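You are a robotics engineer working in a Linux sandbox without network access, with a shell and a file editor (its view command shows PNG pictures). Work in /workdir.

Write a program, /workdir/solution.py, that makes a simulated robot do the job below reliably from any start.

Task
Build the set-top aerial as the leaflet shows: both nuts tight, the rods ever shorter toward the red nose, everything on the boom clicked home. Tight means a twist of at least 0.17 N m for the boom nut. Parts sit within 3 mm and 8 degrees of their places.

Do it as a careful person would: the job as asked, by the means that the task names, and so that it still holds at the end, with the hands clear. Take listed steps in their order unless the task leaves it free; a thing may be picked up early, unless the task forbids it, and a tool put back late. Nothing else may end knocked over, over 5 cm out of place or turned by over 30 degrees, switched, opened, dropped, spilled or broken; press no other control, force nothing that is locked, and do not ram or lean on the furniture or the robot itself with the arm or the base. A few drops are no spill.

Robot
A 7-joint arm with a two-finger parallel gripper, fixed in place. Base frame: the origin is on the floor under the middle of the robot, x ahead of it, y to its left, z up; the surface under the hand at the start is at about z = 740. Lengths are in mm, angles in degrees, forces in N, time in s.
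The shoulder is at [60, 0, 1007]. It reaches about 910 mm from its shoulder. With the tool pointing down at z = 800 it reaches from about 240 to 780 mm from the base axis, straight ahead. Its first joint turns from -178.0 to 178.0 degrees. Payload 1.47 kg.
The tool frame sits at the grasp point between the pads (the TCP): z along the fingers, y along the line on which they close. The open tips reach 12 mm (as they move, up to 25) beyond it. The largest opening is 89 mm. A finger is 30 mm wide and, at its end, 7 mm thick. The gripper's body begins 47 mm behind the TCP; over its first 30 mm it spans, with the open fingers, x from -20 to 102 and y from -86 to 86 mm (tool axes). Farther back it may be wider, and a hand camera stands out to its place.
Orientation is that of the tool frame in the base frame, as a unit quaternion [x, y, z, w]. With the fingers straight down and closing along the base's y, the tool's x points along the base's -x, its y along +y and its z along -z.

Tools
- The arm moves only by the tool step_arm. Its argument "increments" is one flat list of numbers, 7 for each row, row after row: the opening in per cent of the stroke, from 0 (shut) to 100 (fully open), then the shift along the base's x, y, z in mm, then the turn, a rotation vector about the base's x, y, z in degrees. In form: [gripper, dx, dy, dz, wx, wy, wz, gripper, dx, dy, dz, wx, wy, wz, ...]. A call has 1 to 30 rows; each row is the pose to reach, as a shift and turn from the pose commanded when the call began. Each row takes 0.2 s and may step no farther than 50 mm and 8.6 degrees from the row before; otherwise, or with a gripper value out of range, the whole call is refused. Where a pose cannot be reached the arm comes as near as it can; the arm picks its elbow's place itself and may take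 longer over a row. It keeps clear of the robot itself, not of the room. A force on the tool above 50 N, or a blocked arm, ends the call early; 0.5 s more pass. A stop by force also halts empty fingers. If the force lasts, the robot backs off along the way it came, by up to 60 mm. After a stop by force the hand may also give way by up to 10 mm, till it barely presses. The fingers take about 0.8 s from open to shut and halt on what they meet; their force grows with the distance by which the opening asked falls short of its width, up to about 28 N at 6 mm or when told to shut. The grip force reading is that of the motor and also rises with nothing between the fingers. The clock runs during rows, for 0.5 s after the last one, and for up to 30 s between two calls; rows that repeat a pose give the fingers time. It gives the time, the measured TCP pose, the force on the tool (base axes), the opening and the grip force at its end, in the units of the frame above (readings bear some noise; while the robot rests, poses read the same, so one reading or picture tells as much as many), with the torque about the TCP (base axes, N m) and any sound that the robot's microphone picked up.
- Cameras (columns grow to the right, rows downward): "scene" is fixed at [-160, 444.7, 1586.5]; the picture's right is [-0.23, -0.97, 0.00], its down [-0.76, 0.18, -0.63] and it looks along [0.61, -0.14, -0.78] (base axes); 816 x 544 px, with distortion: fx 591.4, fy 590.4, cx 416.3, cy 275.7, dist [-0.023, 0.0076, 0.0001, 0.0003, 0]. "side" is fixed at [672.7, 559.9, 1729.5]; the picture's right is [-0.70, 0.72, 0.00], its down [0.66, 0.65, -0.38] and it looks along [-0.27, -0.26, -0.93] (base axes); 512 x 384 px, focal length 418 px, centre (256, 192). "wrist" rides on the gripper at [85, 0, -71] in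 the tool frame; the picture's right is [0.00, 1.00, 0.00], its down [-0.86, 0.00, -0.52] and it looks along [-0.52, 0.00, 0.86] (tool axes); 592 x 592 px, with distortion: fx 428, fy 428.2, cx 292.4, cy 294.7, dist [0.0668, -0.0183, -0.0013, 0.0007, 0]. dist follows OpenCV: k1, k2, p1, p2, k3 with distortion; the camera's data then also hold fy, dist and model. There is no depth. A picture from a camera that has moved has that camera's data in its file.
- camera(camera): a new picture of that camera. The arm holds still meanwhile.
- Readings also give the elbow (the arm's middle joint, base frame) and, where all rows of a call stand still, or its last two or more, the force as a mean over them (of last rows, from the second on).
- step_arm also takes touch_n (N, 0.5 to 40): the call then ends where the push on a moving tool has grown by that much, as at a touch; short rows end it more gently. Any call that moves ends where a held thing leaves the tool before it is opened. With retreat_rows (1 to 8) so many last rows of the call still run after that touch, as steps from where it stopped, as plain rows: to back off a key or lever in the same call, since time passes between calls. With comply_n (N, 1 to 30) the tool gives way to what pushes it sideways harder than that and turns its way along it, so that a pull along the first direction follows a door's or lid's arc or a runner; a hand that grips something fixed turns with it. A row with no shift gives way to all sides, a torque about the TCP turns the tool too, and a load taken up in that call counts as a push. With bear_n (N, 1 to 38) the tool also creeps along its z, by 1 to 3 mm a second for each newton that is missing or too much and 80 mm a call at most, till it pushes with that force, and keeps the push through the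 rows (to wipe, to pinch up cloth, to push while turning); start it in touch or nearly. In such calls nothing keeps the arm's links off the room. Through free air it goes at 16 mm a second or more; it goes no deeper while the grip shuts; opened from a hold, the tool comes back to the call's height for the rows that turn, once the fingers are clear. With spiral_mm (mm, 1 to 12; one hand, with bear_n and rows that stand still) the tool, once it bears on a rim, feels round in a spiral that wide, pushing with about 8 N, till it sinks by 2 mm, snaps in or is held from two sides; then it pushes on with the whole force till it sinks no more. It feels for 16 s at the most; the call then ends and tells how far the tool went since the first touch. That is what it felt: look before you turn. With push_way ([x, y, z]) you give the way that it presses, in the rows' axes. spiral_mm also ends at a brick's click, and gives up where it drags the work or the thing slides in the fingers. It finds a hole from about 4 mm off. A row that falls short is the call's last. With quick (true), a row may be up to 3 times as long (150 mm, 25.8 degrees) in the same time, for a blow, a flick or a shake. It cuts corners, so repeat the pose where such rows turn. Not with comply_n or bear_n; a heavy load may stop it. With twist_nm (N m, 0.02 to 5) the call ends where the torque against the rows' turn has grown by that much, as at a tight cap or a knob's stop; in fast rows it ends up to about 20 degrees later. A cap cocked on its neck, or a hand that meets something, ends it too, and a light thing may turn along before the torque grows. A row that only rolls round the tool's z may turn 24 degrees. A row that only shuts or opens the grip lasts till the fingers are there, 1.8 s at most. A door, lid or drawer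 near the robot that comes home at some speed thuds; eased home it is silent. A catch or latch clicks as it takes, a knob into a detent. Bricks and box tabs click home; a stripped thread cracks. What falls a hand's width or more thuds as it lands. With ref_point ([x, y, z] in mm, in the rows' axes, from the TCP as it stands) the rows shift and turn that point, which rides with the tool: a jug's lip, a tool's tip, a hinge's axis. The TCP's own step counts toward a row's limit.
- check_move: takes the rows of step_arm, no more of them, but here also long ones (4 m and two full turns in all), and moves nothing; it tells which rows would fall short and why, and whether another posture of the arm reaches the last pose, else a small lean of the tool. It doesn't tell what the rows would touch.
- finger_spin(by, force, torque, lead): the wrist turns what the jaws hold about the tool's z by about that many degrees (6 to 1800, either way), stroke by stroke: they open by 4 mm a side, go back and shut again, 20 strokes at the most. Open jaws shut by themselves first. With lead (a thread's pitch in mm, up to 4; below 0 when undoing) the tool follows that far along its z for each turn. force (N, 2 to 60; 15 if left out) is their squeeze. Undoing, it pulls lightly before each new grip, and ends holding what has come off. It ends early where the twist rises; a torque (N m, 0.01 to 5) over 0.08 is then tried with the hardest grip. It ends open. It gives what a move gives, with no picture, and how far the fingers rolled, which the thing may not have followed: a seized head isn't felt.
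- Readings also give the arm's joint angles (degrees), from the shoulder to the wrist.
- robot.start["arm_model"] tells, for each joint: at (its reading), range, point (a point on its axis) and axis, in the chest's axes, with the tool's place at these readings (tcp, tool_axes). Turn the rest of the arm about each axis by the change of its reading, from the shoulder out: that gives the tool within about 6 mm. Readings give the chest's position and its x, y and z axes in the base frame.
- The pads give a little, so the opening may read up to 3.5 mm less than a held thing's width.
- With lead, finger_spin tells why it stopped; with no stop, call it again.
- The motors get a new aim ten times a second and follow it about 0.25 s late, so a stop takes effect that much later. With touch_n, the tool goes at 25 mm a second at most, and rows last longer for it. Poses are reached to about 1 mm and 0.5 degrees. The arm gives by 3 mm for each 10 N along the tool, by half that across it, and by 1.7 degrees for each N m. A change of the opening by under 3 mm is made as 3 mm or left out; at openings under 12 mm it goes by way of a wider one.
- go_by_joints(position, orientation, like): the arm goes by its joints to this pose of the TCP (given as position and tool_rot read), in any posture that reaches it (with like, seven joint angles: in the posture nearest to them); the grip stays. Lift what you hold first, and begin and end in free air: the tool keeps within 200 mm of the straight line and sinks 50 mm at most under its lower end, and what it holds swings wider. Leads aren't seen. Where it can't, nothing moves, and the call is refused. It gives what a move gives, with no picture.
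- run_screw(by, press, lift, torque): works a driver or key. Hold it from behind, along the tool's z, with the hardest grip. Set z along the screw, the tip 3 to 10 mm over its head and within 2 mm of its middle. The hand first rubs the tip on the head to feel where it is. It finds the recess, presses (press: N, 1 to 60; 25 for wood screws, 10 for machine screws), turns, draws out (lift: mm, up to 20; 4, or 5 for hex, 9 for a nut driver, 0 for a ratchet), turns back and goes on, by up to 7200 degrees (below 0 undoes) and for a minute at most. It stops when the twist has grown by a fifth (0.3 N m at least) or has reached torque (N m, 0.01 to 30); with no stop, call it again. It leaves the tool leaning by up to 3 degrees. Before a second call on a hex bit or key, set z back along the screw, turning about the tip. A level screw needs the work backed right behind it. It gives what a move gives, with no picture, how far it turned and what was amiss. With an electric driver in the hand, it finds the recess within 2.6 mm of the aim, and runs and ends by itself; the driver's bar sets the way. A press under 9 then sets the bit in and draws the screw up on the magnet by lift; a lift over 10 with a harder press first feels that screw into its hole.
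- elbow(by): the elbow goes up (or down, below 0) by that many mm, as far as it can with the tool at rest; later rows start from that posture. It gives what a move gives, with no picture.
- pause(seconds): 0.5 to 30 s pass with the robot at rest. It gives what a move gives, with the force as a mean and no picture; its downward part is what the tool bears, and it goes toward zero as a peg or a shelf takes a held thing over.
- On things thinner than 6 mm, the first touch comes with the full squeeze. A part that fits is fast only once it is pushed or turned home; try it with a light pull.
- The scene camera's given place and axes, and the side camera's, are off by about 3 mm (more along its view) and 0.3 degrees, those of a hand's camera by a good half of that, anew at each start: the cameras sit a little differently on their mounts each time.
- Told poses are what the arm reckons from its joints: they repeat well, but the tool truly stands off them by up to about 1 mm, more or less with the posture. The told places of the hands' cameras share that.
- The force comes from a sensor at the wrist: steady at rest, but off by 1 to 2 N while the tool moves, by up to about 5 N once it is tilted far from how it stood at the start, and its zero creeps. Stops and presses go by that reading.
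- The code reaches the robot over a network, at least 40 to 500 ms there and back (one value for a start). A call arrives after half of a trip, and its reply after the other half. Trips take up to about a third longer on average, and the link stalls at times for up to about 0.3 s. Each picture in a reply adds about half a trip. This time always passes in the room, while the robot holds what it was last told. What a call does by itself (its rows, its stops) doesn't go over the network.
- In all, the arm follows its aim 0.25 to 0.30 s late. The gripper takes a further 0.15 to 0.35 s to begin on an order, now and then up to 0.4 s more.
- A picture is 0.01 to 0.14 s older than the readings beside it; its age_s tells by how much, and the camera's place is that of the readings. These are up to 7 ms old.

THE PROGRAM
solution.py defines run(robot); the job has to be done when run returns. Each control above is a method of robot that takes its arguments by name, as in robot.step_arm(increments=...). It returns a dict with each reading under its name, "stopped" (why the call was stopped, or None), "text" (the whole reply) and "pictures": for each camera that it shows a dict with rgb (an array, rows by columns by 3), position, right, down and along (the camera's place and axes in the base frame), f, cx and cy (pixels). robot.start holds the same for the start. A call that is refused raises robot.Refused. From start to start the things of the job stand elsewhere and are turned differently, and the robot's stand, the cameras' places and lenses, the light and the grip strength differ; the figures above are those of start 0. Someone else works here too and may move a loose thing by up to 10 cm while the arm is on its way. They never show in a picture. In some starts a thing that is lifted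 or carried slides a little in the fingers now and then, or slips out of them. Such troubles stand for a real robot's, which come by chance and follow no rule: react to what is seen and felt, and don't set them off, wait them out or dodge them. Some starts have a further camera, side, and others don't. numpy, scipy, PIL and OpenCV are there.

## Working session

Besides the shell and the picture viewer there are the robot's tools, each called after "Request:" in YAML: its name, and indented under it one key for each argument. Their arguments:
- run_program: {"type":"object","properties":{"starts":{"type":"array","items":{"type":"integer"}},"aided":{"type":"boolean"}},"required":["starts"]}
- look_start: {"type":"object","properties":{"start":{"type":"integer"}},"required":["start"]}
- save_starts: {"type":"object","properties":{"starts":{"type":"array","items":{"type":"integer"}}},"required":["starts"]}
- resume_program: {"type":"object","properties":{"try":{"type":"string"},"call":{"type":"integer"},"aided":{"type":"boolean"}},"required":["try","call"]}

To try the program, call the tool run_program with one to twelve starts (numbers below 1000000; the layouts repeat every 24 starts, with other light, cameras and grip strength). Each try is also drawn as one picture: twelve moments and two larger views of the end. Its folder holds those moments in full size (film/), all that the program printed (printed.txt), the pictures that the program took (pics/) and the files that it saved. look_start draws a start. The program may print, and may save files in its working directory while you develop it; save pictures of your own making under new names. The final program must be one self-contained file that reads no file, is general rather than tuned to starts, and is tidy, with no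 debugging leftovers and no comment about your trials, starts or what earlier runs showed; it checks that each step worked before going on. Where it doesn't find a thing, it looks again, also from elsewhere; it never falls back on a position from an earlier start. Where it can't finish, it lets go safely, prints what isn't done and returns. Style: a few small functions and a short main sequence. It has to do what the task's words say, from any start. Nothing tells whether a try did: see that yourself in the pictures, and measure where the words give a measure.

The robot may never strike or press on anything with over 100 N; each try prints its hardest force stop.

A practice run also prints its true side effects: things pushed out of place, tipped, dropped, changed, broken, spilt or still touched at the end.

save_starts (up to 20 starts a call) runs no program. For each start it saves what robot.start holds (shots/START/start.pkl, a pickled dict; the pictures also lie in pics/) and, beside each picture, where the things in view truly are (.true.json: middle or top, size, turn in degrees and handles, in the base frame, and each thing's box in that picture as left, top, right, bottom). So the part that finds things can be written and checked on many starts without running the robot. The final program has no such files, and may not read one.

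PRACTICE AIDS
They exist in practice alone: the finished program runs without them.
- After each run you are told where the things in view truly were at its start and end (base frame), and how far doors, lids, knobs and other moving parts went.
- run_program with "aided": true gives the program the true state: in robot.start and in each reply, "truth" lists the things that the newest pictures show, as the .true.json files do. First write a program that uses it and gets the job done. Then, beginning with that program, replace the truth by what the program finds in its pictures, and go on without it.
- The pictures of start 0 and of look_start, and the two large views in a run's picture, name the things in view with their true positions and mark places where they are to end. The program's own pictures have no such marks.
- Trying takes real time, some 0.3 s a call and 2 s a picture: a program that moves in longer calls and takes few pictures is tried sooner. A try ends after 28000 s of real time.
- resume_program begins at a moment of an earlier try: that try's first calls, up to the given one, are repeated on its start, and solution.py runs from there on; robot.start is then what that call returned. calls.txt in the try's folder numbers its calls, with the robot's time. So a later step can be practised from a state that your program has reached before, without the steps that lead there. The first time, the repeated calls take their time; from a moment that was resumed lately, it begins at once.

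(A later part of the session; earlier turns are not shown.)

```bash
cd /workdir; cat src/h_plan.py src/i_handle.py
```

```text
# ---------------------------------------------------------------- grips and places

Grip = collections.namedtuple("Grip", "tool width gap cost")
Grip.__doc__ = "The tool's pose in a part's frame, the width held, the opening to come with, a cost."
ROOM_NEEDED, AMPLE_ROOM, HOVER, OFF_CENTRE = 1.5, 4, 40, 20


def tool_at(anchor, closing, tilt, depth, width, aside=0):
    """The tool coming from above with its tips so far past an anchor; a tilt lifts the camera."""
    pose, across = shift(anchor), unit(np.cross(Z, closing))
    pose[:3, :3] = np.transpose([across, closing, np.cross(across, closing)])
    return pose @ turn(Y, tilt) @ shift(aside, 0, depth - tip_reach(width))


def mounting_grips(name):
    """The grips from straight above that leave the fingers room where the part goes."""
    tips, widths, offsets = {
        "pillar": (22, dict.fromkeys(range(0, 180, 15), 20), (0,)),
        "nut": (4.5, dict.fromkeys(range(0, 180, 15), 24), (0,)),
        "boom": (3, {90: 20}, (0, -25, 25, -45, 45)),
        "box": (18, {90: 33.6}, (0,)),
        "lid": (7.5, {90: 34, 0: 24}, (0,)),
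        "reflector": (35, {0: 6.8}, (0,)),
    }.get(name, (19.3, {0: 18}, (0,)))
    return [Grip(tool_at((x, 0, tips), turn(Z, yaw + flip)[:3, 0], 0, 0, width), width, width + spare, abs(x) / 10 + cost)
            for yaw, width in widths.items() for flip in (0, 180) for x in offsets
            for spare, cost in ((13, 0), (9, 1), (6, 3))]


def bar_holds(part, pose):
    """Anchor, closing way, depth, width and cost of the holds on a bar beside its saddle."""
    level, end = unit(np.cross(pose[:3, 1], Z)), part.shape.high[1] - 14
    heights = (BAR_HEIGHT,) if part.name in RODS else (22.6, 57.6)
    for z, y, side, lean, depth in itertools.product(heights, {34, 46, min(70, end), end}, (1, -1),
                                                     (0, 10, -10, 15, -15, 20, -20, 30, -30), (5, 3, 1.5)):
        yield (carry(pose, (0, side * y, z)), turn(pose[:3, 1], lean)[:3, :3] @ level, depth, 6.8,
               OFF_CENTRE + abs(lean) / 15 + y / 30 + 5 / depth)


def face_holds(part, pose):
    """The same for the holds across a part's body."""
    shape = part.shape
    if part.name == "reflector" and is_upright(pose):
        yield carry(pose, (0, 0, 57.6)), pose[:3, 0], 20, 6.8, 0
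    body = shape.corners[np.abs(shape.corners[:, 1]) < 18]
    low, high = body.min(0), body.max(0)
    for way in [Z, *(circle(X, Y, 24)[:12] if shape.round[0].any() else (X, Y))]:
        width, slant = (high - low)[np.abs(way).argmax()], abs(pose[2, :3] @ way)
        anchor = carry(pose, shape.core + way * (way @ ((low + high) / 2 - shape.core)))
        if slant < 0.55 and width < 65 and not (part.has_bar and way[1]):
            yield from ((anchor, pose[:3, :3] @ way, depth, width, slant * 6 + 10 / (depth + 3)) for depth in (9, 6, 3, 0))


def moving_grips(part, pose):
    """All sorts of grips on a part that lies like this, the plainest first.

    Tilted fingers take a bar with their low corners.
    """
    holds = [*face_holds(part, pose), *(bar_holds(part, pose) if part.has_bar else ())]
    tools = [(inv(pose) @ tool_at(anchor, closing * flip, tilt, depth, width, 9 * np.sign(tilt) * (cost > OFF_CENTRE)),
              width, cost + abs(tilt) / 12)
             for anchor, closing, depth, width, cost in holds for flip in (1, -1) for tilt in (0, 15, -15, 30, -30, 45)]
    grips = [Grip(tool, width, width + spare, cost - spare / 5) for tool, width, cost in tools for spare in (13, 7, 4.5)]
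    return sorted(grips, key=lambda grip: grip.cost)


def unlike(pairs, count):
    """The first few pairs whose grips differ by more than their depth and opening."""
    kept = []
    for pair in pairs:
        if all(norm((pair[0].tool - other)[:3, 3]) > 5 or norm(turn_between(pair[0].tool, other)) > 5 for other in kept):
            kept.append(pair[0].tool)
            yield pair
            if len(kept) == count:
                return


def better_attitudes(part, pose):
    """Lists of attitudes nearer to upright, the best first, each with how far the hand may dip under the part.

    A part left a little short of an attitude tips into it by itself. The hand can dip beside the board.
    """
    attitude = shift(-pose[:3, 3]) @ pose
    ups = [attitude[:3, 2] * way for way in ((1, -1) if part.name in EITHER_WAY_UP else (1,))]
    tilt = min(angle(up, Z) for up in ups)
    shorts = (0, 8, 15)[:0 if tilt > 135 else 1 if tilt < 30 else 3 if part.name in RODS else 2]
    for dip, short in itertools.product((0, BOARD_THICKNESS), shorts):
        yield [turn(unit(np.cross(up, Z)), angle(up, Z) - short) @ attitude for up in ups if angle(up, Z) < 135], dip
    if tilt > 135:
        axes = [attitude[:3, k] * way for k in ((1,) if part.has_bar else (0, 1)) for way in (1, -1)]
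        for short, dip in itertools.product((0, 12, 24, 32), (0, BOARD_THICKNESS)):
            yield [turn(axis, tilt - 90 - short) @ attitude for axis in axes
                   if angle((turn(axis, tilt - 90) @ attitude)[:3, 2], Z) < 100], dip


class Room:
    """What the hand and a part in it have to keep clear of."""

    def __init__(self, scene, part, to_come=()):
        self.arm, self.board, self.part, self.ceiling = scene.arm, scene.board, part, scene.ceiling
        self.points = np.concatenate([scene.fixtures, *to_come, *(other.cloud for other in scene.known([part]))])
        self.loose = np.concatenate([np.zeros((0, 3)), *(other.cloud for other in scene.known([part]) if not other.mounted)])

    def distance(self, shape, pose, points, most=8):
        local = carry(inv(pose), points)
        return shape.distances(local[((local > shape.low - most) & (local < shape.high + most)).all(1)]).min(initial=most)

    def headroom(self, tool, *gaps):
        """How far the hand stays above the floor and in front of the leaflet behind the board."""
        corners = carry(tool, np.concatenate([hand_shape(gap).corners for gap in gaps]))
        return min((corners[:, 2] - self.board.floor(corners)).min(), self.board.before_leaflet(corners))

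    def hand_room(self, grip, pose):
        """The room round the hand when it takes the part at this pose; 0 if it can't."""
        tool = pose @ grip.tool
        if (self.headroom(tool, grip.gap, grip.width) < ROOM_NEEDED
                or self.distance(hand_shape(grip.gap), grip.tool, self.part.shape.cloud) < ROOM_NEEDED
                or self.distance(hand_shape(grip.width), grip.tool, self.part.shape.cloud) < -1):
            return 0
        room = self.distance(hand_shape(grip.gap), tool, self.points)
        return room if room > ROOM_NEEDED and self.arm.reaches(tool) else 0

    def way_out(self, grip, pose, loaded):
        """Stations that take the hand, with the part or without it, to where it can rise freely."""
        tool, hand = pose @ grip.tool, hand_shape(grip.width if loaded else grip.gap)
        first = shift(Z * 5) @ tool if loaded else tool @ shift(0, 0, -HOVER)
        apart = self.points[self.part.shape.distances(carry(inv(pose), self.points)).min(1) > 2] if loaded else None
        points = self.points if loaded else np.r_[self.points, carry(pose, self.part.shape.cloud)]

        def clear(*stations):
            return all(self.distance(hand, step, points) > ROOM_NEEDED
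                       and (not loaded or self.distance(self.part.shape, step @ inv(grip.tool), apart) > 0.5)
                       for a, b in zip(stations, stations[1:]) for step in between(a, b, 12))

        for aside in [0 * X] + [way * far for far in (40, 90) for way in circle(X, Y, 8)] if clear(tool, first) else ():
            out = shift(aside) @ first
            if (clear(first, out, self.arm.raised(out, self.ceiling)) and self.arm.reaches(out)
                    and (top := self.arm.overhead(out, self.ceiling + 30)) and clear(out, top[0])):
                return first, out
        return None

    def can_take(self, grip, pose, room=ROOM_NEEDED):
        return (self.hand_room(grip, pose) > room
                and self.way_out(grip, pose, False) and self.way_out(grip, pose, True))

    def mounting_grip(self, pose, seats):
        """The best grip with which the part can be taken from a pose to one of its seats, or None."""
        if angle(pose[:3, 2], Z) > 12:
            return None
        rated = [(min(room, 5) - grip.cost, grip) for grip in mounting_grips(self.part.name)
                 if (room := self.hand_room(grip, pose)) > ROOM_NEEDED]
        rated.sort(key=lambda pair: -pair[0])
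        return next((grip for _, grip in rated if self.can_take(grip, pose)
                     and any(self.arm.reaches(shift(Z * 30) @ seat @ grip.tool) for seat in seats)), None)

    def spots(self):
        """Free places on the board within easy reach, the roomiest first."""
        grid = self.board.area(-22, 12).reshape(-1, 3)
        radius = np.linalg.norm((grid - self.arm.kinematics.shoulder)[:, :2], axis=1)
        room = cKDTree(self.points[self.points[:, 2] > self.board.top + 2, :2]).query(grid[:, :2])[0]
        rating = (np.minimum(room, 65) + np.minimum(-self.board.overhang(grid), 55)
                  - np.maximum(np.abs(radius - 500) - 100, 0) / 3)
        rim = self.board.overhang(grid) > -26
        return [spot for chosen, count in ((room > 28, 20), (rim & (room > 28), 12))
                for spot in distinct(zip(rating[chosen], grid[chosen]), 40)[:count]]

    def dip(self, grip, attitude):
        """How far under the part, in this attitude, the hand needs room."""
        hand = np.r_[hand_shape(grip.gap).corners, hand_shape(grip.width).corners]
        return (carry(attitude, self.part.shape.cloud)[:, 2].min() + ROOM_NEEDED + 0.5
                - carry(attitude @ grip.tool, hand)[:, 2].min())

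    def suited(self, grips, attitudes, dip):
        """The grips with which the part can be set down in some of the attitudes, each with those."""
        pairs = ((grip, [attitude for attitude in attitudes if self.dip(grip, attitude) <= dip]) for grip in grips)
        return (pair for pair in pairs if pair[1])

    def turning_grips(self, attitude):
        """A few grips with which the part, left in this attitude, can be turned nearer to upright."""
        lying = settled(self.part.shape, attitude, [0])
        grips = [grip for grip in moving_grips(self.part, lying) if self.dip(grip, lying) <= 0]
        choices = (list(unlike(self.suited(grips, *option), 8)) for option in better_attitudes(self.part, lying))
        return [grip for grip, _ in next(filter(None, choices), [])]

    def resting_poses(self, grip, attitude, berth):
        """Where the part, held like this, can be set down in an attitude, so far from other loose parts."""
        shape, things = self.part.shape, self.points[self.points[:, 2] > self.board.top + 2]
        laid = shift(*-carry(attitude, shape.core)[:2], -carry(attitude, shape.cloud)[:, 2].min()) @ attitude
        for spot, yaw in itertools.product(self.spots, sorted(range(-180, 180, 30), key=abs)):
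            pose = shift(spot) @ turn(Z, heading(self.board.pose[:, 1]) - heading(laid[:3, 1]) + yaw) @ laid
            if (self.headroom(pose @ grip.tool, grip.gap, grip.width) > ROOM_NEEDED
                    and self.distance(shape, pose, things) > 4 and self.distance(shape, pose, self.loose, berth + 1) > berth
                    and self.arm.reaches(shift(Z * 220) @ pose @ grip.tool) and self.can_take(grip, pose, 3)):
                yield pose

    def stopover(self, grip, attitude, berth, seats):
        """A resting pose from which the part can be mounted, or else turned further; or None."""
        turning = functools.cache(lambda: self.turning_grips(attitude))
        for pose in itertools.islice(self.resting_poses(grip, attitude, berth), 60):
            lying = settled(self.part.shape, pose, [self.board.top])
            if (self.mounting_grip(lying, seats) if is_upright(lying)
                    else any(self.can_take(other, lying, AMPLE_ROOM + 2) for other in turning())):
                return pose
        return None

    def grips(self):
        return [grip for grip in moving_grips(self.part, self.part.pose)
                if self.headroom(self.part.pose @ grip.tool, grip.gap, grip.width) > ROOM_NEEDED]

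    def best_grips(self):
        """An upright part is best taken by its middle; one that has tipped over may need any grip."""
        return [grip for grip in self.grips if grip.cost < OFF_CENTRE / 2 or not is_upright(self.part.pose)]

    def hems_in(self, seats):
        pose = self.part.pose
        return not (self.mounting_grip(pose, seats) or any(self.can_take(grip, pose, 2.5) for grip in self.best_grips))

    def rearrangement(self, seats, later):
        """A grip, and a pose to set the part down in, that bring it closer to being mountable; or None."""
        pose = self.part.pose
        unturned = [([shift(-pose[:3, 3]) @ pose], dip) for dip in (0, BOARD_THICKNESS)]
        options = [*better_attitudes(self.part, pose), *unturned * (not is_upright(pose))]
        demands = ((self.best_grips, AMPLE_ROOM, 25), (self.best_grips, ROOM_NEEDED, 25), (self.grips, ROOM_NEEDED, 6))
        for (grips, room, berth), (attitudes, dip) in itertools.product(demands, options):
            takeable = (pair for pair in self.suited(grips, attitudes, dip) if self.can_take(pair[0], pose, room))
            for grip, choice in unlike(takeable, 12 if dip else 6):
                for attitude in choice:
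                    if (rest := later.stopover(grip, attitude, berth, seats)) is not None:
                        return grip, rest
        return None


# ---------------------------------------------------------------- taking and moving parts

class Handler:
    """Takes parts, sets them down and finds them again."""

    def __init__(self, robot):
        self.arm = Arm(robot)
        self.scene = Scene(self.arm)
        self.grip = self.hold = self.origin = None

    def locate(self, name):
        """The loose parts of this name, after a new look at whatever is in doubt."""
        scene = self.scene
        if any(part.mounted and part.doubted for part in scene.parts):
            scene.find_aerial()
        if sought := [part for part in scene.parts if part.doubted or (part.name == name and part.pose is None)]:
            scene.search(sought)
        if not (found := [part for part in scene.known() if part.name == name and not part.mounted]):
            raise GiveUp(f"the {name} is nowhere to be seen")
        return found

    def way_out(self, part, grip, pose, loaded):
        straight = shift(Z * 5) @ pose @ grip.tool if loaded else pose @ grip.tool @ shift(0, 0, -HOVER)
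        return Room(self.scene, part).way_out(grip, pose, loaded) or [straight, straight]

    def grasp(self, part, grip):
        """Looks at a part from close by and shuts the fingers on it."""
        arm, scene = self.arm, self.scene
        hover, aside = self.way_out(part, grip, part.pose, False)
        arm.opening = opening(grip.gap)
        arm.travel(aside, scene.ceiling)
        try:
            arm.follow(hover, pace=15, touch_n=6)
            scene.refresh(part, scene.look())
            tool = part.pose @ grip.tool
            arm.follow(tool @ shift(0, 0, 20 - HOVER), pace=12, touch_n=5)
            arm.move(tool, pace=4, touch_n=4)
            if norm(arm.pose[:3, 3] - tool[:3, 3]) > 2:
                raise Setback("the fingers met something")
            arm.fingers(0)
            NOTE("gripped", part.name, arm.gap, grip.width, (arm.pose - tool)[:3, 3].round(1))
            if not -4 < arm.gap - grip.width < 3:
                raise Setback("the fingers missed it")
        except Setback:
            part.doubted = True
            arm.fingers(grip.gap)
            arm.move(hover, aside, pace=20)
            raise
        miss = carry(inv(arm.pose), tool[:3, 3]) * (1, 0, 1)
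        self.grip, self.hold, self.origin = grip, shift(miss) @ inv(grip.tool), part.pose
        scene.in_hand, arm.load = part, carry(self.hold, part.shape.corners)

    def take(self, part, grip):
        """Grasps a part and lifts it clear of what is round it."""
        self.grasp(part, grip)
        near, aside = self.way_out(part, grip, part.pose, True)
        self.arm.follow(near, aside, pace=15)
        if self.arm.move(shift(Z * 25) @ aside, pace=5, touch_n=6):
            raise Setback("it did not come away freely")

    def let_go(self, gap):
        arm, part = self.arm, self.scene.in_hand
        part.pose = arm.pose @ self.hold
        arm.fingers(gap)
        self.scene.in_hand, arm.load = None, np.zeros((0, 3))

    def carry_over(self, tool):
        """Brings the held part over a place; high enough, within reach, for a bar that swings down."""
        arm, ceiling = self.arm, self.scene.ceiling
        swing = np.linalg.norm(arm.load, axis=1).max() * (self.grip.cost > OFF_CENTRE / 2)
        height = next((height for height in (ceiling + swing, ceiling + swing / 2)
                       if arm.overhead(arm.aim, height) and arm.overhead(tool, height)), ceiling)
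        arm.travel((arm.overhead(tool, height) or [tool])[0], height)

    def trail(self, tool):
        """Draws a bar that has swung down in the fingers over the board, so that it comes level again."""
        arm, height = self.arm, self.arm.pose[2, 3] - tool[2, 3]
        heavy_side = unit(tool[:3, 0] * (1, 1, 0)) * np.sign(carry(self.hold, self.scene.in_hand.shape.middle)[0])
        arc = [shift(height * (heavy_side * (1 - np.sin(t)) + Z * np.cos(t))) @ tool for t in np.radians(range(0, 90, 8))]
        NOTE("trail", height)
        arm.move(shift(Z * 15) @ arm.pose, shift(Z * 15) @ arc[0], *arc, pace=5, touch_n=12)

    def set_down(self, pose):
        """Lowers the held part till it touches, and draws the hand away."""
        arm, scene, part = self.arm, self.scene, self.scene.in_hand
        grip = self.grip._replace(tool=inv(self.hold))
        tool, (near, aside) = pose @ grip.tool, self.way_out(part, grip, pose, True)
        self.carry_over(shift(Z * 30) @ aside)
        self.check_hold()
        touched = arm.move(aside, near, pace=5, touch_n=4) or arm.move(shift(Z * -11) @ tool, pace=3, touch_n=4)
        NOTE("set down", part.name, (arm.pose - tool)[:3, 3].round(1), arm.reading["stopped"])
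        self.check_hold()
        unsure = angle(pose[:3, 2], Z) > 3 or arm.pose[2, 3] > tool[2, 3] + 3
        if arm.pose[2, 3] > tool[2, 3] + 10 and np.abs(arm.load).max() > 60:
            self.trail(tool)
        if not touched or arm.pose[2, 3] > tool[2, 3] + 20:
            scene.fixtures = np.r_[scene.fixtures, carry(pose, part.shape.cloud) + Z * 5]
            raise Setback("it does not rest on the board there")
        self.let_go(grip.gap)
        flat = scene.laid_flat(part.name, part.pose)
        part.doubted = unsure or flat is None
        arm.follow(*self.way_out(part, grip, part.pose, False), pace=10)
        part.pose, part.flat = (part.pose if flat is None else flat), flat is not None

    def rearrange(self, part, seats, to_come=()):
        """Moves a part to where it is easier to take, and rights it if it can; tells whether it did."""
        if not (plan := Room(self.scene, part).rearrangement(seats, Room(self.scene, part, to_come))):
            NOTE("no way", part.name, WHERE(self.scene, part))
            return False
        grip, pose = plan
        NOTE("rearrange", part.name, WHERE(self.scene, part), ">", round(angle(pose[:3, 2], Z)), "lean", round(angle((part.pose @ grip.tool)[:3, 2], -Z)), round(angle((pose @ grip.tool)[:3, 2], -Z)), grip[1:3], grip.tool[:3, 3].round(), carry(inv(self.scene.board.pose), pose[:3, 3]).round())
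        self.take(part, grip)
        self.set_down(pose)
        return True

    def holds(self):
        return self.arm.gap > self.grip.width - 5

    def check_hold(self):
        if not self.holds():
            raise Setback("it slipped out of the fingers")

    def free_hand(self):
        """After a setback: puts down the part that is still held, or notes where it fell."""
        arm, scene, part = self.arm, self.scene, self.scene.in_hand
        for trial in range(4):
            if scene.in_hand and not arm.rows([arm.pose] * 4) and self.holds():
                attitude = shift(-self.origin[:3, 3]) @ self.origin
                others = Room(scene, part).resting_poses(self.grip, attitude, 8)
                with contextlib.suppress(Setback):
                    self.set_down(next(others, self.origin) if trial else self.origin)
        if scene.in_hand:
            if self.holds():
                arm.move(shift(Z * (TABLE - arm.aim[2, 3])) @ arm.aim, pace=4, touch_n=4)
            self.let_go(self.grip.gap)
            part.pose, part.doubted = dropped(part.shape, part.pose, [scene.board.top]), True
```

```bash
cd /workdir; cat src/j_build.py; cat dev.py; cat lg.sh
```

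```text
# ---------------------------------------------------------------- building

Step = collections.namedtuple("Step", "name base seat entry")
Step.__doc__ = "A part, what it goes on, its place on the foot, and how far above that it meets its guide."
BOOM_SEAT = PLATE_TOP + PILLAR_TOP
NUT_SEAT, SADDLE_SEAT = BOOM_SEAT + BOOM_TOP, BOOM_SEAT + BOOM_TOP - 10.7
STEPS = [
    *(Step("pillar", "foot", (x, 0, PLATE_TOP), STUD_TOP - PLATE_TOP) for x in STUDS),
    Step("boom", "foot", (0, 0, BOOM_SEAT), STUD_TOP - BOOM_SEAT),
    *(Step("nut", "boom", (x, 0, NUT_SEAT), STUD_TOP - NUT_SEAT) for x in STUDS),
    Step("box", "boom", (SEATS["box"], 0, SADDLE_SEAT), 10.7),
    Step("lid", "box", (SEATS["box"], 0, SADDLE_SEAT + 26.1), 6.6),
    *(Step(name, "boom", (SEATS[name], 0, SADDLE_SEAT), 10.7) for name in ("reflector", *RODS)),
]
SIGHT = 24
THREAD_PITCH, NUT_TORQUE, HARDEST_PUSH = 1.0, 0.35, 32


class Builder(Handler):
    """Mounts parts on the foot."""

    def seats(self, step):
        """The poses that a step's part may have when mounted."""
        yaws = range(0, 360, {"boom": 360, "pillar": 15, "nut": 15}.get(step.name, 180))
        return [self.scene.foot.pose @ shift(step.seat) @ turn(Z, yaw) for yaw in yaws]

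    def outlook(self, steps):
        return [carry(self.seats(step)[0], SHAPES[step.name].cloud) for step in steps]

    def make_way(self, step):
        """Moves a loose part that this step would hem in; tells whether there was one."""
        coming, first = self.outlook([step]), STEPS.index(step)
        for k, later in enumerate(STEPS[first:]):
            for part in self.scene.known():
                if (part.name == later.name != step.name and not part.mounted
                        and np.linalg.norm((coming[0] - part.place)[:, :2], axis=1).min() < 70
                        and Room(self.scene, part, coming).hems_in(self.seats(later))
                        and self.rearrange(part, self.seats(later), self.outlook(STEPS[first:first + k]))):
                    return True
        return False

    def handiest(self, step, tools):
        """Which of the tool's poses leaves the wrist the most room; a nut needs it for turning."""
        joints = [self.arm.kinematics.solve(shift(Z * 30) @ tool) for tool in tools]
        return int(np.argmin([999 if q is None else abs(q[6] + 135 * (step.name == "nut")) for q in joints]))

    def line_up(self, step, way):
        """Measures the held part and its base in one picture; gives the tool's pose at the seat."""
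        arm, scene = self.arm, self.scene
        for _ in range(3):
            view = scene.look()
            self.hold = scene.measure_hold(self.hold, view)
            scene.refresh(scene.named(step.base)[0], view)
            home = self.seats(step)[way] @ inv(self.hold)
            above = shift(Z * (step.entry + SIGHT)) @ home
            if norm(above[:3, 3] - arm.pose[:3, 3]) < 3 and norm(turn_between(arm.pose, above)) < 1.5:
                break
            arm.follow(above)
        return home

    def aim_at(self, entry):
        """Goes to a pose, and makes up for some of what the arm misses it by."""
        arm = self.arm
        arm.follow(entry, pace=5, touch_n=4)
        miss = np.r_[entry[:2, 3] - arm.pose[:2, 3], 0, turn_between(arm.pose, entry)]
        NOTE("miss", miss.round(2))
        if norm(miss) > 0.6:
            arm.rows([nudge(arm.aim, miss / 2, arm.aim[:3, 3])])

    def lower(self, home, slack):
        """Lowers the held part over its guide, feeling round if it meets the rim; tells whether it got there."""
        arm = self.arm
        for trial in range(3):
            arm.move(shift(Z * (home[2, 3] - 3 - arm.aim[2, 3])) @ arm.aim, pace=3, touch_n=3)
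            NOTE("lowered", round(arm.pose[2, 3] - home[2, 3], 1), carry(inv(home), arm.pose[:3, 3])[:2].round(2), arm.force)
            self.check_hold()
            if arm.pose[2, 3] < home[2, 3] + slack:
                return True
            if trial == 1:
                arm.rows([arm.aim] * 5, bear_n=8, spiral_mm=3)
                NOTE("spiral", arm.reading["stopped"], arm.reading.get("the tool went since the first touch"))
                arm.move(arm.pose)
        return False

    def press_home(self, rest):
        """Presses straight down till the part snaps in; tells whether it is fast."""
        arm = self.arm
        for _ in range(14):
            push = arm.force - rest
            if arm.heard("snap", "click") or push[2] > HARDEST_PUSH:
                break
            arm.rows([shift(0.3 * push[0], 0.3 * push[1], -3) @ arm.aim] * 2)
        NOTE("pressed", arm.sounds, push.round(1), arm.pose[:3, 3])
        arm.move(arm.pose, pace=4)
        return arm.heard("snap", "click") or self.holds_fast(rest)

    def holds_fast(self, rest):
        """Tries the held part with a light pull."""
        arm, start = self.arm, self.arm.pose
        for _ in range(12):
            if (arm.force - rest)[2] < -2.5 or arm.pose[2, 3] > start[2, 3] + 2.5:
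                break
            arm.rows([shift(Z) @ arm.aim] * 2)
        fast = (arm.force - rest)[2] < -2.5 and arm.pose[2, 3] < start[2, 3] + 1.5
        NOTE("pull", fast, arm.force - rest, arm.pose[2, 3] - start[2, 3])
        arm.move(start)
        return fast

    def start_thread(self, rest):
        """Turns the nut most of a turn onto its stud; tells whether the thread has caught."""
        arm, start = self.arm, self.arm.aim
        stud = (arm.pose @ self.hold)[:3, 3]
        arm.move(*(nudge(start, np.r_[0, 0, -1.5 - THREAD_PITCH * degrees / 360, 0, 0, -degrees], stud)
                   for degrees in range(0, 281, 40)), twist_nm=0.25)
        NOTE("thread", arm.reading["stopped"], arm.force, arm.pose[:3, 3] - start[:3, 3])
        arm.move(arm.pose)
        return self.holds_fast(rest)

    def tighten(self, nut):
        """Spins a nut down its stud till the twist rises."""
        arm = self.arm
        for _ in range(5):
            over = shift(nut.pose[:3, 3] + Z * (6 + tip_reach(24))) @ down(heading(-arm.pose[:3, 0]))
            arm.follow(over, pace=4, touch_n=5)
            reading = arm.call("finger_spin", by=900, force=15, torque=NUT_TORQUE, lead=0.1)
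            NOTE("spin", reading["fingers rolled"], reading["stopped"], reading["position"], arm.sounds)
            if "twist" in (reading["stopped"] or ""):
                return
        raise Setback("the nut does not get tight")

    def fasten(self, step, home):
        """Takes the held part down to its seat and makes it fast there; tells whether it is."""
        rest = self.arm.force
        self.arm.sounds.clear()
        if step.name == "nut":
            return self.lower(home, 11) and self.start_thread(rest)
        return self.lower(home, min(4, step.entry / 2)) and (step.base == "foot" or self.press_home(rest))

    def insert(self, step):
        """Brings the held part onto its seat; it backs off and aims anew if the part won't go."""
        arm, height = self.arm, self.scene.ceiling
        way = self.handiest(step, [seat @ inv(self.hold) for seat in self.seats(step)])
        for _ in range(4):
            arm.travel(shift(Z * (step.entry + SIGHT)) @ self.seats(step)[way] @ inv(self.hold), height)
            home = self.line_up(step, way)
            self.aim_at(shift(Z * (step.entry + 3)) @ home)
            if self.fasten(step, home):
                NOTE("home", step.name, carry(inv(home), arm.pose[:3, 3]).round(2))
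                return
            if arm.move(shift(Z * (home[2, 3] + step.entry + 10 - arm.aim[2, 3])) @ arm.aim, pace=3, touch_n=7):
                arm.move(arm.pose)
                self.let_go(self.grip.width + 4)
                raise Setback("it is stuck")
        raise Setback("it does not go on")

    def finish(self, step, part):
        """Lets go of a part on its seat, tightens it if it is a nut, and checks that it stays."""
        arm, scene = self.arm, self.scene
        self.let_go(self.grip.width + (3.5 if step.name in RODS else 6))
        part.pose, part.flat = min(self.seats(step), key=lambda seat: norm(turn_between(seat, part.pose))), True
        if step.name == "nut":
            self.tighten(part)
        arm.follow(shift(Z * HOVER) @ arm.aim, pace=10)
        seen = scene.sight(part, scene.look(), (2, 2, 3, 1, 3, 3))
        NOTE("done", step.name, arm.sounds)
        if arm.heard("pop"):
            for other in scene.known():
                other.mounted &= not (other.name in SEATS and norm(other.place - part.place) < 45)
            raise Setback("something has come unclipped")
        if seen[2, 3] > part.pose[2, 3] + 3:
            raise Setback("it has not stayed on its seat")
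        part.mounted = True

    def lies_on_seat(self, step, part):
        return any(norm((part.pose - seat)[:2, 3]) < 4 and -4 < (part.pose - seat)[2, 3] < step.entry + 2
                   and norm(turn_between(seat, part.pose)) < 12 for seat in self.seats(step))

    def settle(self, step, part):
        """Tries a part that already lies on its seat, and puts it on anew if it is loose."""
        grips = [grip._replace(gap=grip.width + (3.5 if step.name in RODS else 9)) for grip in mounting_grips(step.name)
                 if not grip.cost]
        self.grasp(part, grips[self.handiest(step, [part.pose @ grip.tool for grip in grips])])
        home = shift(self.seats(step)[0][:3, 3] - part.pose[:3, 3]) @ self.arm.pose
        self.arm.sounds.clear()
        if not (self.lower(home, 4) if step.base == "foot" else self.holds_fast(self.arm.force)):
            self.insert(step)

    def advance(self, step, trial):
        """Mounts a step's part, or does something that has to come first."""
        parts, seats = self.locate(step.name), self.seats(step)
        for part in parts:
            if self.lies_on_seat(step, part):
                self.settle(step, part)
                self.finish(step, part)
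                return
        if self.make_way(step):
            return
        for part in parts:
            if grip := Room(self.scene, part).mounting_grip(part.pose, seats):
                self.take(part, grip)
                self.insert(step)
                self.finish(step, part)
                return
        part = parts[trial % len(parts)]
        part.doubted = not self.rearrange(part, seats) or part.doubted

    def to_do(self):
        return [step for step in STEPS
                if not any(part.mounted and self.lies_on_seat(step, part) for part in self.scene.named(step.name))]

    def build(self):
        """Does the leaflet's steps in their order, with new tries after setbacks."""
        trials = collections.Counter()
        while to_do := self.to_do():
            step = to_do[0]
            trials[step] += 1
            if trials[step] > 15:
                raise GiveUp(f"the {step.name} could not be mounted")
            try:
                self.advance(step, trials[step])
            except Setback as setback:
                NOTE("SETBACK", step.name, setback, self.arm.reading["stopped"])
                self.free_hand()

    def withdraw(self):
        """Empties the hand and lifts it clear of everything."""
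        arm, scene = self.arm, self.scene
        with contextlib.suppress(Setback, GiveUp):
            self.free_hand()
        with contextlib.suppress(Setback):
            arm.move(arm.raised(arm.aim, scene.ceiling + 60 if scene.board else 0))


def run(robot):
    builder = Builder(robot)
    HOOK(builder)
    try:
        builder.scene.survey()
        HOOK(builder)
        builder.build()
        print("The aerial is built.")
    except (Setback, GiveUp) as trouble:
        print(f"Stopped, since {trouble}. Not mounted: {', '.join(step.name for step in builder.to_do())}.")
    builder.withdraw()
import glob,os,sys,time,json
for _f in sorted(glob.glob('/workdir/src/[a-y]_*.py')): exec(compile(open(_f).read(),_f,'exec'))
_log=open('log.txt','w')
def log(*a):
    print(*a,file=_log,flush=True)
def say(arm,tag):
    r=arm.reading
    t=[l for l in r['text'].split('\n') if not l.startswith(('chest','elbow','joint','tool_rot','position','clock','force:','wrist_t','finger_'))]
    log(tag,r['position'],'F',r['force'],'T',r['wrist_torque'],'gap',r['finger_gap'],r['finger_force'],' | '.join(t),[k for k in r if k not in ('stopped','text','clock','position','tool_rot','force','wrist_torque','finger_gap','finger_force','joint angles','elbow','chest position','chest axes','pictures','truth')])
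import pickle
_B=[None]; _T=time.time()
def NOTE(*a):
    b=_B[0]
    log(f"[{b.arm.reading['clock'] if b else 0:.0f}|{_N[0]}]",*a)
_N=[0]; VERB=[0]
def _count(robot):
    class R:
        start=robot.start; Refused=robot.Refused
        def __getattr__(s,k):
            f=getattr(robot,k)
            def g(**kw):
                _N[0]+=1; r=f(**kw)
                if r.get('heard') or VERB[0]: log(f"  <{_N[0]} {k}>",r.get('heard',''),r.get('position'),r.get('mean force',r.get('force')),r.get('wrist_torque'),r.get('finger_gap'),r.get('stopped') or '')
                return r
            return g
    return R()
def WHERE(S,p):
    if p.pose is None: return 'NONE'
    q=carry(inv(S.board.pose),p.place); return f"u{q[0]:.0f} v{q[1]:.0f} z{q[2]-S.board.top:.0f} tilt{angle(p.pose[:3,2],Z):.0f}"
def HOOK(b):
    _B[0]=b; S=b.scene
    if S.board is None: return
    log('he',S.mounting[:3,3].round(2),turn_between(np.eye(4),S.mounting).round(2),'top',S.board.top,S.board.half,len(S.fixtures))
    pickle.dump(dict(parts=[(p.name,p.pose,p.flat) for p in S.parts],board=S.board.__dict__,fixtures=S.fixtures,mounting=S.mounting,tone=S.tone),open('scene.pkl','wb'))
_run=run
def run(robot):
    try: _run(_count(robot))
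    except Exception:
        import traceback; log(traceback.format_exc())
    log('real',time.time()-_T)
#!/bin/bash
# lg.sh RUN [pattern]
for d in /workdir/runs/$1*; do echo "== $d"; sed 's/array//g; s/np.float64//g; s/; the commanded pose.*one//; s/; the commanded pose.*got//; s/the force on the tool changed by as much as was asked/touch/; s/stopped in row/row/; s/  */ /g; s/\[ /[/g' $d/log.txt | grep -E "${2:-.}" | cut -c1-${3:-200}; done
```

```bash
cd /workdir; ./lg.sh 019_start75 . 190 | tail -22; echo; ./lg.sh 019_start87 "SETBACK|rearr|no way|spiral| slid|pop|thud|Trace|trail|strayed|detect|done" 170 | head -90; echo; ./lg.sh 019_start91 . 170 | head -70
```

```text
[1227|495] sight rod 200 0.82 [0.41 0.63 0. ] [0. -0. -0.01]
[1233|498] gripped rod 200 18.0 18 [0.2 -0.1 0.1]
[1244|505] hold rod 200 firm (0.79, ([1.66, -0.13, 0.03]), ([-0., -0., 0.])) (0.82, ([1.98, -0.12, -0.29]), ([-0. , 0.1, 0.1]))
[1244|505] sight boom 0.68 [-0.28 0.16 0.01] [0. 0. -0.05]
[1247|506] miss [-0.02 -0.83 0. 0.1 -0.22 -0.11]
[1250|508] lowered 2.2 [0.11 0.77] [-0.4 0.2 0.7]
 <512 step_arm> snap [480.0, 389.6, 852.3] [-2.6, -2.6, 15.9] [-0.18, 0.18, 0.01] 18.0 
[1255|512] pressed ['snap'] [-2.4 -2.7 16.2] [480. 389.6 852.3]
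[1256|513] home rod 200 [0.18 1.26 -0.86]
[1259|516] sight rod 200 0.84 [0.71 0.02 0.71] [0.01 -0.24 -0.09]
[1259|516] done rod 200 ['snap']
[1259|516] rearrange rod 180 u225 v20 z20 tilt8 > 0 lean 45 53 ((17.6), (30.6)) [-0. 18. 31.] [202. -105. 750.]
[1266|520] sight rod 180 0.6 [-1.07 0.39 0.06] [1.05 -1.1 0.08]
[1272|523] gripped rod 180 18.0 17.6 [-1.1 0.1 0.3]
 <528 step_arm> thud [463.0, 232.0, 965.7] [-0.2, 0.4, 0.0] [-0.05, -0.03, 0.04] 0.0 row 20: the held thing left the tool
[1282|528] SETBACK rod 180 the hand was stopped on its way row 20: the held thing left the tool
 <529 step_arm> thud [463.1, 231.9, 965.8] [-0.1, 0.4, 0.0] [-0.04, -0.01, 0.02] 0.0 
[1314|541] detect rod 180 0 False NONE
[1356|560] detect rod 180 0 False NONE
[1389|577] detect rod 180 0 False NONE
[1442|604] detect rod 180 0 False NONE
real 902.5383760929108

== /workdir/runs/019_start87
[54|24] detect foot 0.39 True u1 v26 z7 tilt0
[54|24] detect boom 0.53 True u-1 v-123 z15 tilt0
[54|24] detect reflector 0.53 True u-44 v120 z20 tilt0
[54|24] detect rod 260 0.55 True u261 v16 z18 tilt0
[54|24] detect rod 240 0.55 True u-220 v14 z18 tilt0
[54|24] detect rod 220 0.54 True u337 v16 z18 tilt0
[54|24] detect rod 200 0.47 True u-366 v80 z1 tilt90
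[54|24] detect rod 180 0.55 True u223 v16 z18 tilt0
[54|24] detect rod 160 0.51 True u-329 v65 z9 tilt90
[54|24] detect rod 140 0.45 True u-258 v-53 z9 tilt90
[54|24] detect rod 120 0.58 True u299 v16 z18 tilt0
[54|24] detect box 0.53 True u-24 v-60 z25 tilt0
[54|24] detect lid 0.65 True u45 v-84 z10 tilt0
[54|24] detect nut 0.65 True u170 v113 z8 tilt0
[54|24] detect nut 0.52 True u180 v-6 z8 tilt0
[54|24] detect pillar 0.68 True u-161 v28 z20 tilt0
[54|24] detect pillar 0.65 True u-291 v-62 z20 tilt0
[133|44] detect rod 200 0.56 True u-367 v79 z1 tilt90
[133|44] detect rod 160 0.6 True u-330 v64 z9 tilt90
[133|44] detect rod 140 0.55 True u-258 v-55 z9 tilt90
[163|62] done pillar []
[194|81] done pillar []
[194|81] rearrange rod 180 u223 v17 z18 tilt0 > 0 lean 0 0 ((17.6), (24.6)) [0. 0. 34.] [-338. -141. 748.]
[250|109] detect rod 180 0.69 True u-337 v-142 z18 tilt0
[279|125] done boom []
[309|142] spiral row 5: it sank and bears again, or is held from two sides [0.3, 0.4, -0.4]
[477|158] done nut []
[483|162] SETBACK nut the nut is not where it should be None
[502|170] detect nut 0.87 True u180 v-5 z8 tilt0
[509|174] SETBACK nut the nut is not where it should be None
[530|184] detect nut 0.93 True u180 v-6 z8 tilt0
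[536|188] SETBACK nut the nut is not where it should be None
[558|198] detect nut 0.89 True u179 v-6 z8 tilt0
[564|202] SETBACK nut the nut is not where it should be None
[587|212] detect nut 0.91 True u180 v-5 z8 tilt0
[593|216] SETBACK nut the nut is not where it should be None
[616|226] detect nut 0.91 True u180 v-5 z8 tilt0
[623|231] SETBACK nut the nut is not where it should be None
[645|241] detect nut 0.94 True u180 v-6 z8 tilt0
[651|245] SETBACK nut the nut is not where it should be None
[673|255] detect nut 0.92 True u180 v-6 z8 tilt0
[680|259] SETBACK nut the nut is not where it should be None
[702|269] detect nut 0.91 True u180 v-6 z8 tilt0
[708|273] SETBACK nut the nut is not where it should be None
[731|283] detect nut 0.93 True u180 v-6 z8 tilt0
[737|287] SETBACK nut the nut is not where it should be None
[759|297] detect nut 0.91 True u180 v-6 z8 tilt0
[766|302] SETBACK nut the nut is not where it should be None
[788|312] detect nut 0.91 True u180 v-5 z8 tilt0
[794|316] SETBACK nut the nut is not where it should be None
[817|326] detect nut 0.88 True u180 v-6 z8 tilt0
[823|330] SETBACK nut the nut is not where it should be None
[846|340] detect nut 0.9 True u180 v-6 z8 tilt0
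[853|345] SETBACK nut the nut is not where it should be None
[877|357] detect nut 0.85 True u180 v-6 z8 tilt0
[883|361] SETBACK nut the nut is not where it should be None

== /workdir/runs/019_start91
[0|0] board 1395 134.75
[12|7] board 1939 134.75
[57|26] board 2381 135.25
[57|26] detect foot 0 False NONE
[57|26] detect boom 0.53 True u-1 v-121 z7 tilt0
[57|26] detect reflector 0.25 False NONE
[57|26] detect rod 260 0.37 False u262 v17 z13 tilt76
[57|26] detect rod 240 0.24 False NONE
[57|26] detect rod 220 0.37 True u363 v6 z1 tilt90
[57|26] detect rod 200 0.38 False u-296 v19 z12 tilt178
[57|26] detect rod 180 0.33 False u224 v18 z12 tilt180
[57|26] detect rod 160 0 False NONE
[57|26] detect rod 140 0.34 False u-258 v19 z13 tilt174
[57|26] detect rod 120 0.38 False u300 v17 z13 tilt74
[57|26] detect box 0 False NONE
[57|26] detect lid 0.47 True u47 v-81 z3 tilt180
[57|26] detect nut 0.46 True u169 v22 z4 tilt180
[57|26] detect nut 0.41 True u180 v119 z4 tilt180
[57|26] detect pillar 0.65 True u-70 v-83 z20 tilt0
[57|26] detect pillar 0 False NONE
[94|29] board 0.30909166052992987
[95|30] detect foot 0 False NONE
[95|30] detect reflector 0.29 False u-42 v124 z52 tilt179
[95|30] detect rod 260 0.39 False u262 v18 z8 tilt176
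[95|30] detect rod 240 0.34 False u-220 v19 z11 tilt177
[95|30] detect rod 200 0.39 False u-296 v20 z11 tilt178
[95|30] detect rod 180 0.36 False u224 v18 z11 tilt178
[95|30] detect rod 160 0 False NONE
[95|30] detect rod 140 0.36 False u-258 v19 z8 tilt174
[95|30] detect rod 120 0.38 False u300 v18 z7 tilt178
[95|30] detect box 0.32 False u-23 v-56 z17 tilt179
[95|30] detect pillar 0 False NONE
[315|113] detect foot 0 False NONE
[315|113] detect reflector 0.2 False NONE
[315|113] detect rod 260 0.47 False u263 v18 z11 tilt179
[315|113] detect rod 240 0.38 False u-220 v19 z11 tilt180
[315|113] detect rod 220 0.36 True u362 v7 z1 tilt90
[315|113] detect rod 200 0.36 False u-296 v20 z11 tilt180
[315|113] detect rod 180 0.43 False u225 v18 z11 tilt180
[315|113] detect rod 160 0 False NONE
[315|113] detect rod 140 0.37 False u-258 v20 z7 tilt180
[315|113] detect rod 120 0.39 True u301 v19 z7 tilt180
[315|113] detect box 0 False NONE
[315|113] detect lid 0.59 True u48 v-80 z3 tilt180
[315|113] detect nut 0.53 True u181 v118 z4 tilt180
[315|113] detect nut 0.5 True u170 v21 z4 tilt180
[315|113] detect pillar 0.34 True u458 v297 z2 tilt90
[392|134] detect foot 0 False NONE
[392|134] detect reflector 0.2 False NONE
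[392|134] detect rod 160 0 False NONE
[392|134] detect box 0.23 False NONE
[435|151] detect foot 0 False NONE
[435|151] detect reflector 0.21 False NONE
[435|151] detect rod 160 0 False NONE
[435|151] detect box 0.22 False NONE
[495|172] detect foot 0 False NONE
[495|172] detect reflector 0.2 False NONE
[495|172] detect rod 160 0 False NONE
[495|172] detect box 0.22 False NONE
real 349.4417157173157
```

```bash
cd /workdir; cat pm.py; cat t9.py; ls runs/019_start91/pics | head -40; ./lg.sh 019_start87 "sight nut" 170 | head; ./lg.sh 019_start87 "he " 170
```

```text
import sys,glob,re
from PIL import Image, ImageDraw
import numpy as np
def picmap(run):
    calls=[int(l.split()[0]) for l in open(run+'/calls.txt') if l.strip().endswith('camera')]
    pics=[f for f in sorted(glob.glob(run+'/pics/*wrist.png'),key=lambda f:int(f.split('/')[-1].split('_')[0]))]
    pics=pics[1:]
    return dict(zip(calls[len(calls)-len(pics):],pics))
if __name__=='__main__':
    run=glob.glob(f'/workdir/runs/{sys.argv[1]}*')[0]; m=picmap(run); cs=[int(a) for a in sys.argv[2:]]
    size=592 if len(cs)<=3 else 480 if len(cs)<=6 else 380; cols=min(len(cs),3 if len(cs)<=6 else 4)
    W=Image.new('RGB',(size*cols,size*((len(cs)+cols-1)//cols)))
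    for i,c in enumerate(cs):
        c=min(m,key=lambda k:abs(k-c)); a=Image.open(m[c]).convert('RGB').resize((size,size),Image.LANCZOS)
        a=Image.fromarray((255*(np.array(a)/255.)**0.7).astype('uint8')); ImageDraw.Draw(a).text((3,3),str(c),fill=(255,255,0)); W.paste(a,(i%cols*size,i//cols*size))
    W.save('/workdir/v/p.png')
exec(open('off.py').read())
def NOTE(*a): print(*a,end=' | ')
for run in sorted(glob.glob('runs/018*')+glob.glob('runs/016*')):
    k=int(run.split('start')[1]); T=truth(k)
    slots={'rod 260':258,'rod 240':-222,'rod 220':334,'rod 200':-298,'rod 180':220,'rod 160':-336,'rod 140':-260,'rod 120':296}
    U=unit(np.array([1.,-1,0])); V=unit(np.array([1.,1,0]))
    c=np.median([np.array(t['centre'])-U*slots[t['nm']]-V*17 for t in T if t['nm'] in slots],0)
    sc=pickle.load(open(run+'/scene.pkl','rb'))
    fs=sorted(glob.glob(run+'/pics/*wrist.png'),key=lambda f:int(f.split('/')[-1].split('_')[0]))[:10]
    vs=[View(load(f),Shape(finger_solids(89))) for f in fs]
    for v in vs: v.balance(sc['tone'])
    print(k,end=' ')
    for n in (1,4,10):
        t=time.time()
        try: B=Board(vs[:n],748); print(carry(inv(B.pose),c)[:2].round(),end='; ')
        except Setback: print('none',end='; ')
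    print(round(time.time()-t,1))
000_scene.json
000_scene.png
000_side.json
000_side.png
000_wrist.json
000_wrist.png
003_wrist.json
003_wrist.png
006_wrist.json
006_wrist.png
008_wrist.json
008_wrist.png
011_wrist.json
011_wrist.png
018_wrist.json
018_wrist.png
020_wrist.json
020_wrist.png
025_wrist.json
025_wrist.png
029_wrist.json
029_wrist.png
033_wrist.json
033_wrist.png
045_wrist.json
045_wrist.png
050_wrist.json
050_wrist.png
054_wrist.json
054_wrist.png
060_wrist.json
060_wrist.png
062_wrist.json
062_wrist.png
069_wrist.json
069_wrist.png
073_wrist.json
073_wrist.png
075_wrist.json
075_wrist.png
== /workdir/runs/019_start87
[284|129] sight nut 0.84 [-0.02 -0.2 0. ] [-0. -0. 0.16]
[477|158] sight nut 0.81 [0.07 0.4 -0.05] [-0.02 -0.11 -0.04]
[482|161] sight nut 0.0 [0. 0. 0.] [0. 0. 0.]
[507|173] sight nut 0.0 [0. 0. 0.] [0. 0. 0.]
[535|187] sight nut 0.0 [0. 0. 0.] [0. 0. 0.]
[563|201] sight nut 0.0 [0. 0. 0.] [0. 0. 0.]
[592|215] sight nut 0.0 [0. 0. 0.] [0. 0. 0.]
[622|230] sight nut 0.0 [0. 0. 0.] [0. 0. 0.]
[650|244] sight nut 0.0 [0. 0. 0.] [0. 0. 0.]
== /workdir/runs/019_start87
he [1.05 0.77 -1.9 ] [0.06 -0.01 -0.09] top 748.40909166053 [360. 163.] 722
[476|156] spin 153.0 the twist at the wrist rose to the torque asked for [285.3, 513.6, 848.6] []
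[483|162] SETBACK nut the nut is not where it should be None
[509|174] SETBACK nut the nut is not where it should be None
[536|188] SETBACK nut the nut is not where it should be None
[564|202] SETBACK nut the nut is not where it should be None
[593|216] SETBACK nut the nut is not where it should be None
[623|231] SETBACK nut the nut is not where it should be None
[651|245] SETBACK nut the nut is not where it should be None
[680|259] SETBACK nut the nut is not where it should be None
[708|273] SETBACK nut the nut is not where it should be None
[737|287] SETBACK nut the nut is not where it should be None
[766|302] SETBACK nut the nut is not where it should be None
[794|316] SETBACK nut the nut is not where it should be None
[823|330] SETBACK nut the nut is not where it should be None
[853|345] SETBACK nut the nut is not where it should be None
[883|361] SETBACK nut the nut is not where it should be None
```

```bash
cd /workdir; python3 pm.py 019_start87 161 173 187; cp v/p.png v/p1.png; python3 - <<'E'
from PIL import Image
r='runs/019_start91/pics/'
fs=['000_wrist','003_wrist','006_wrist','008_wrist','011_wrist','018_wrist','020_wrist','025_wrist']
W=Image.new('RGB',(1520,760))
for i,f in enumerate(fs): W.paste(Image.open(r+f+'.png').convert('RGB').resize((380,380),Image.LANCZOS),(i%4*380,i//4*380))
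W.save('v/p2.png')
E
```

```text
(no output)
```

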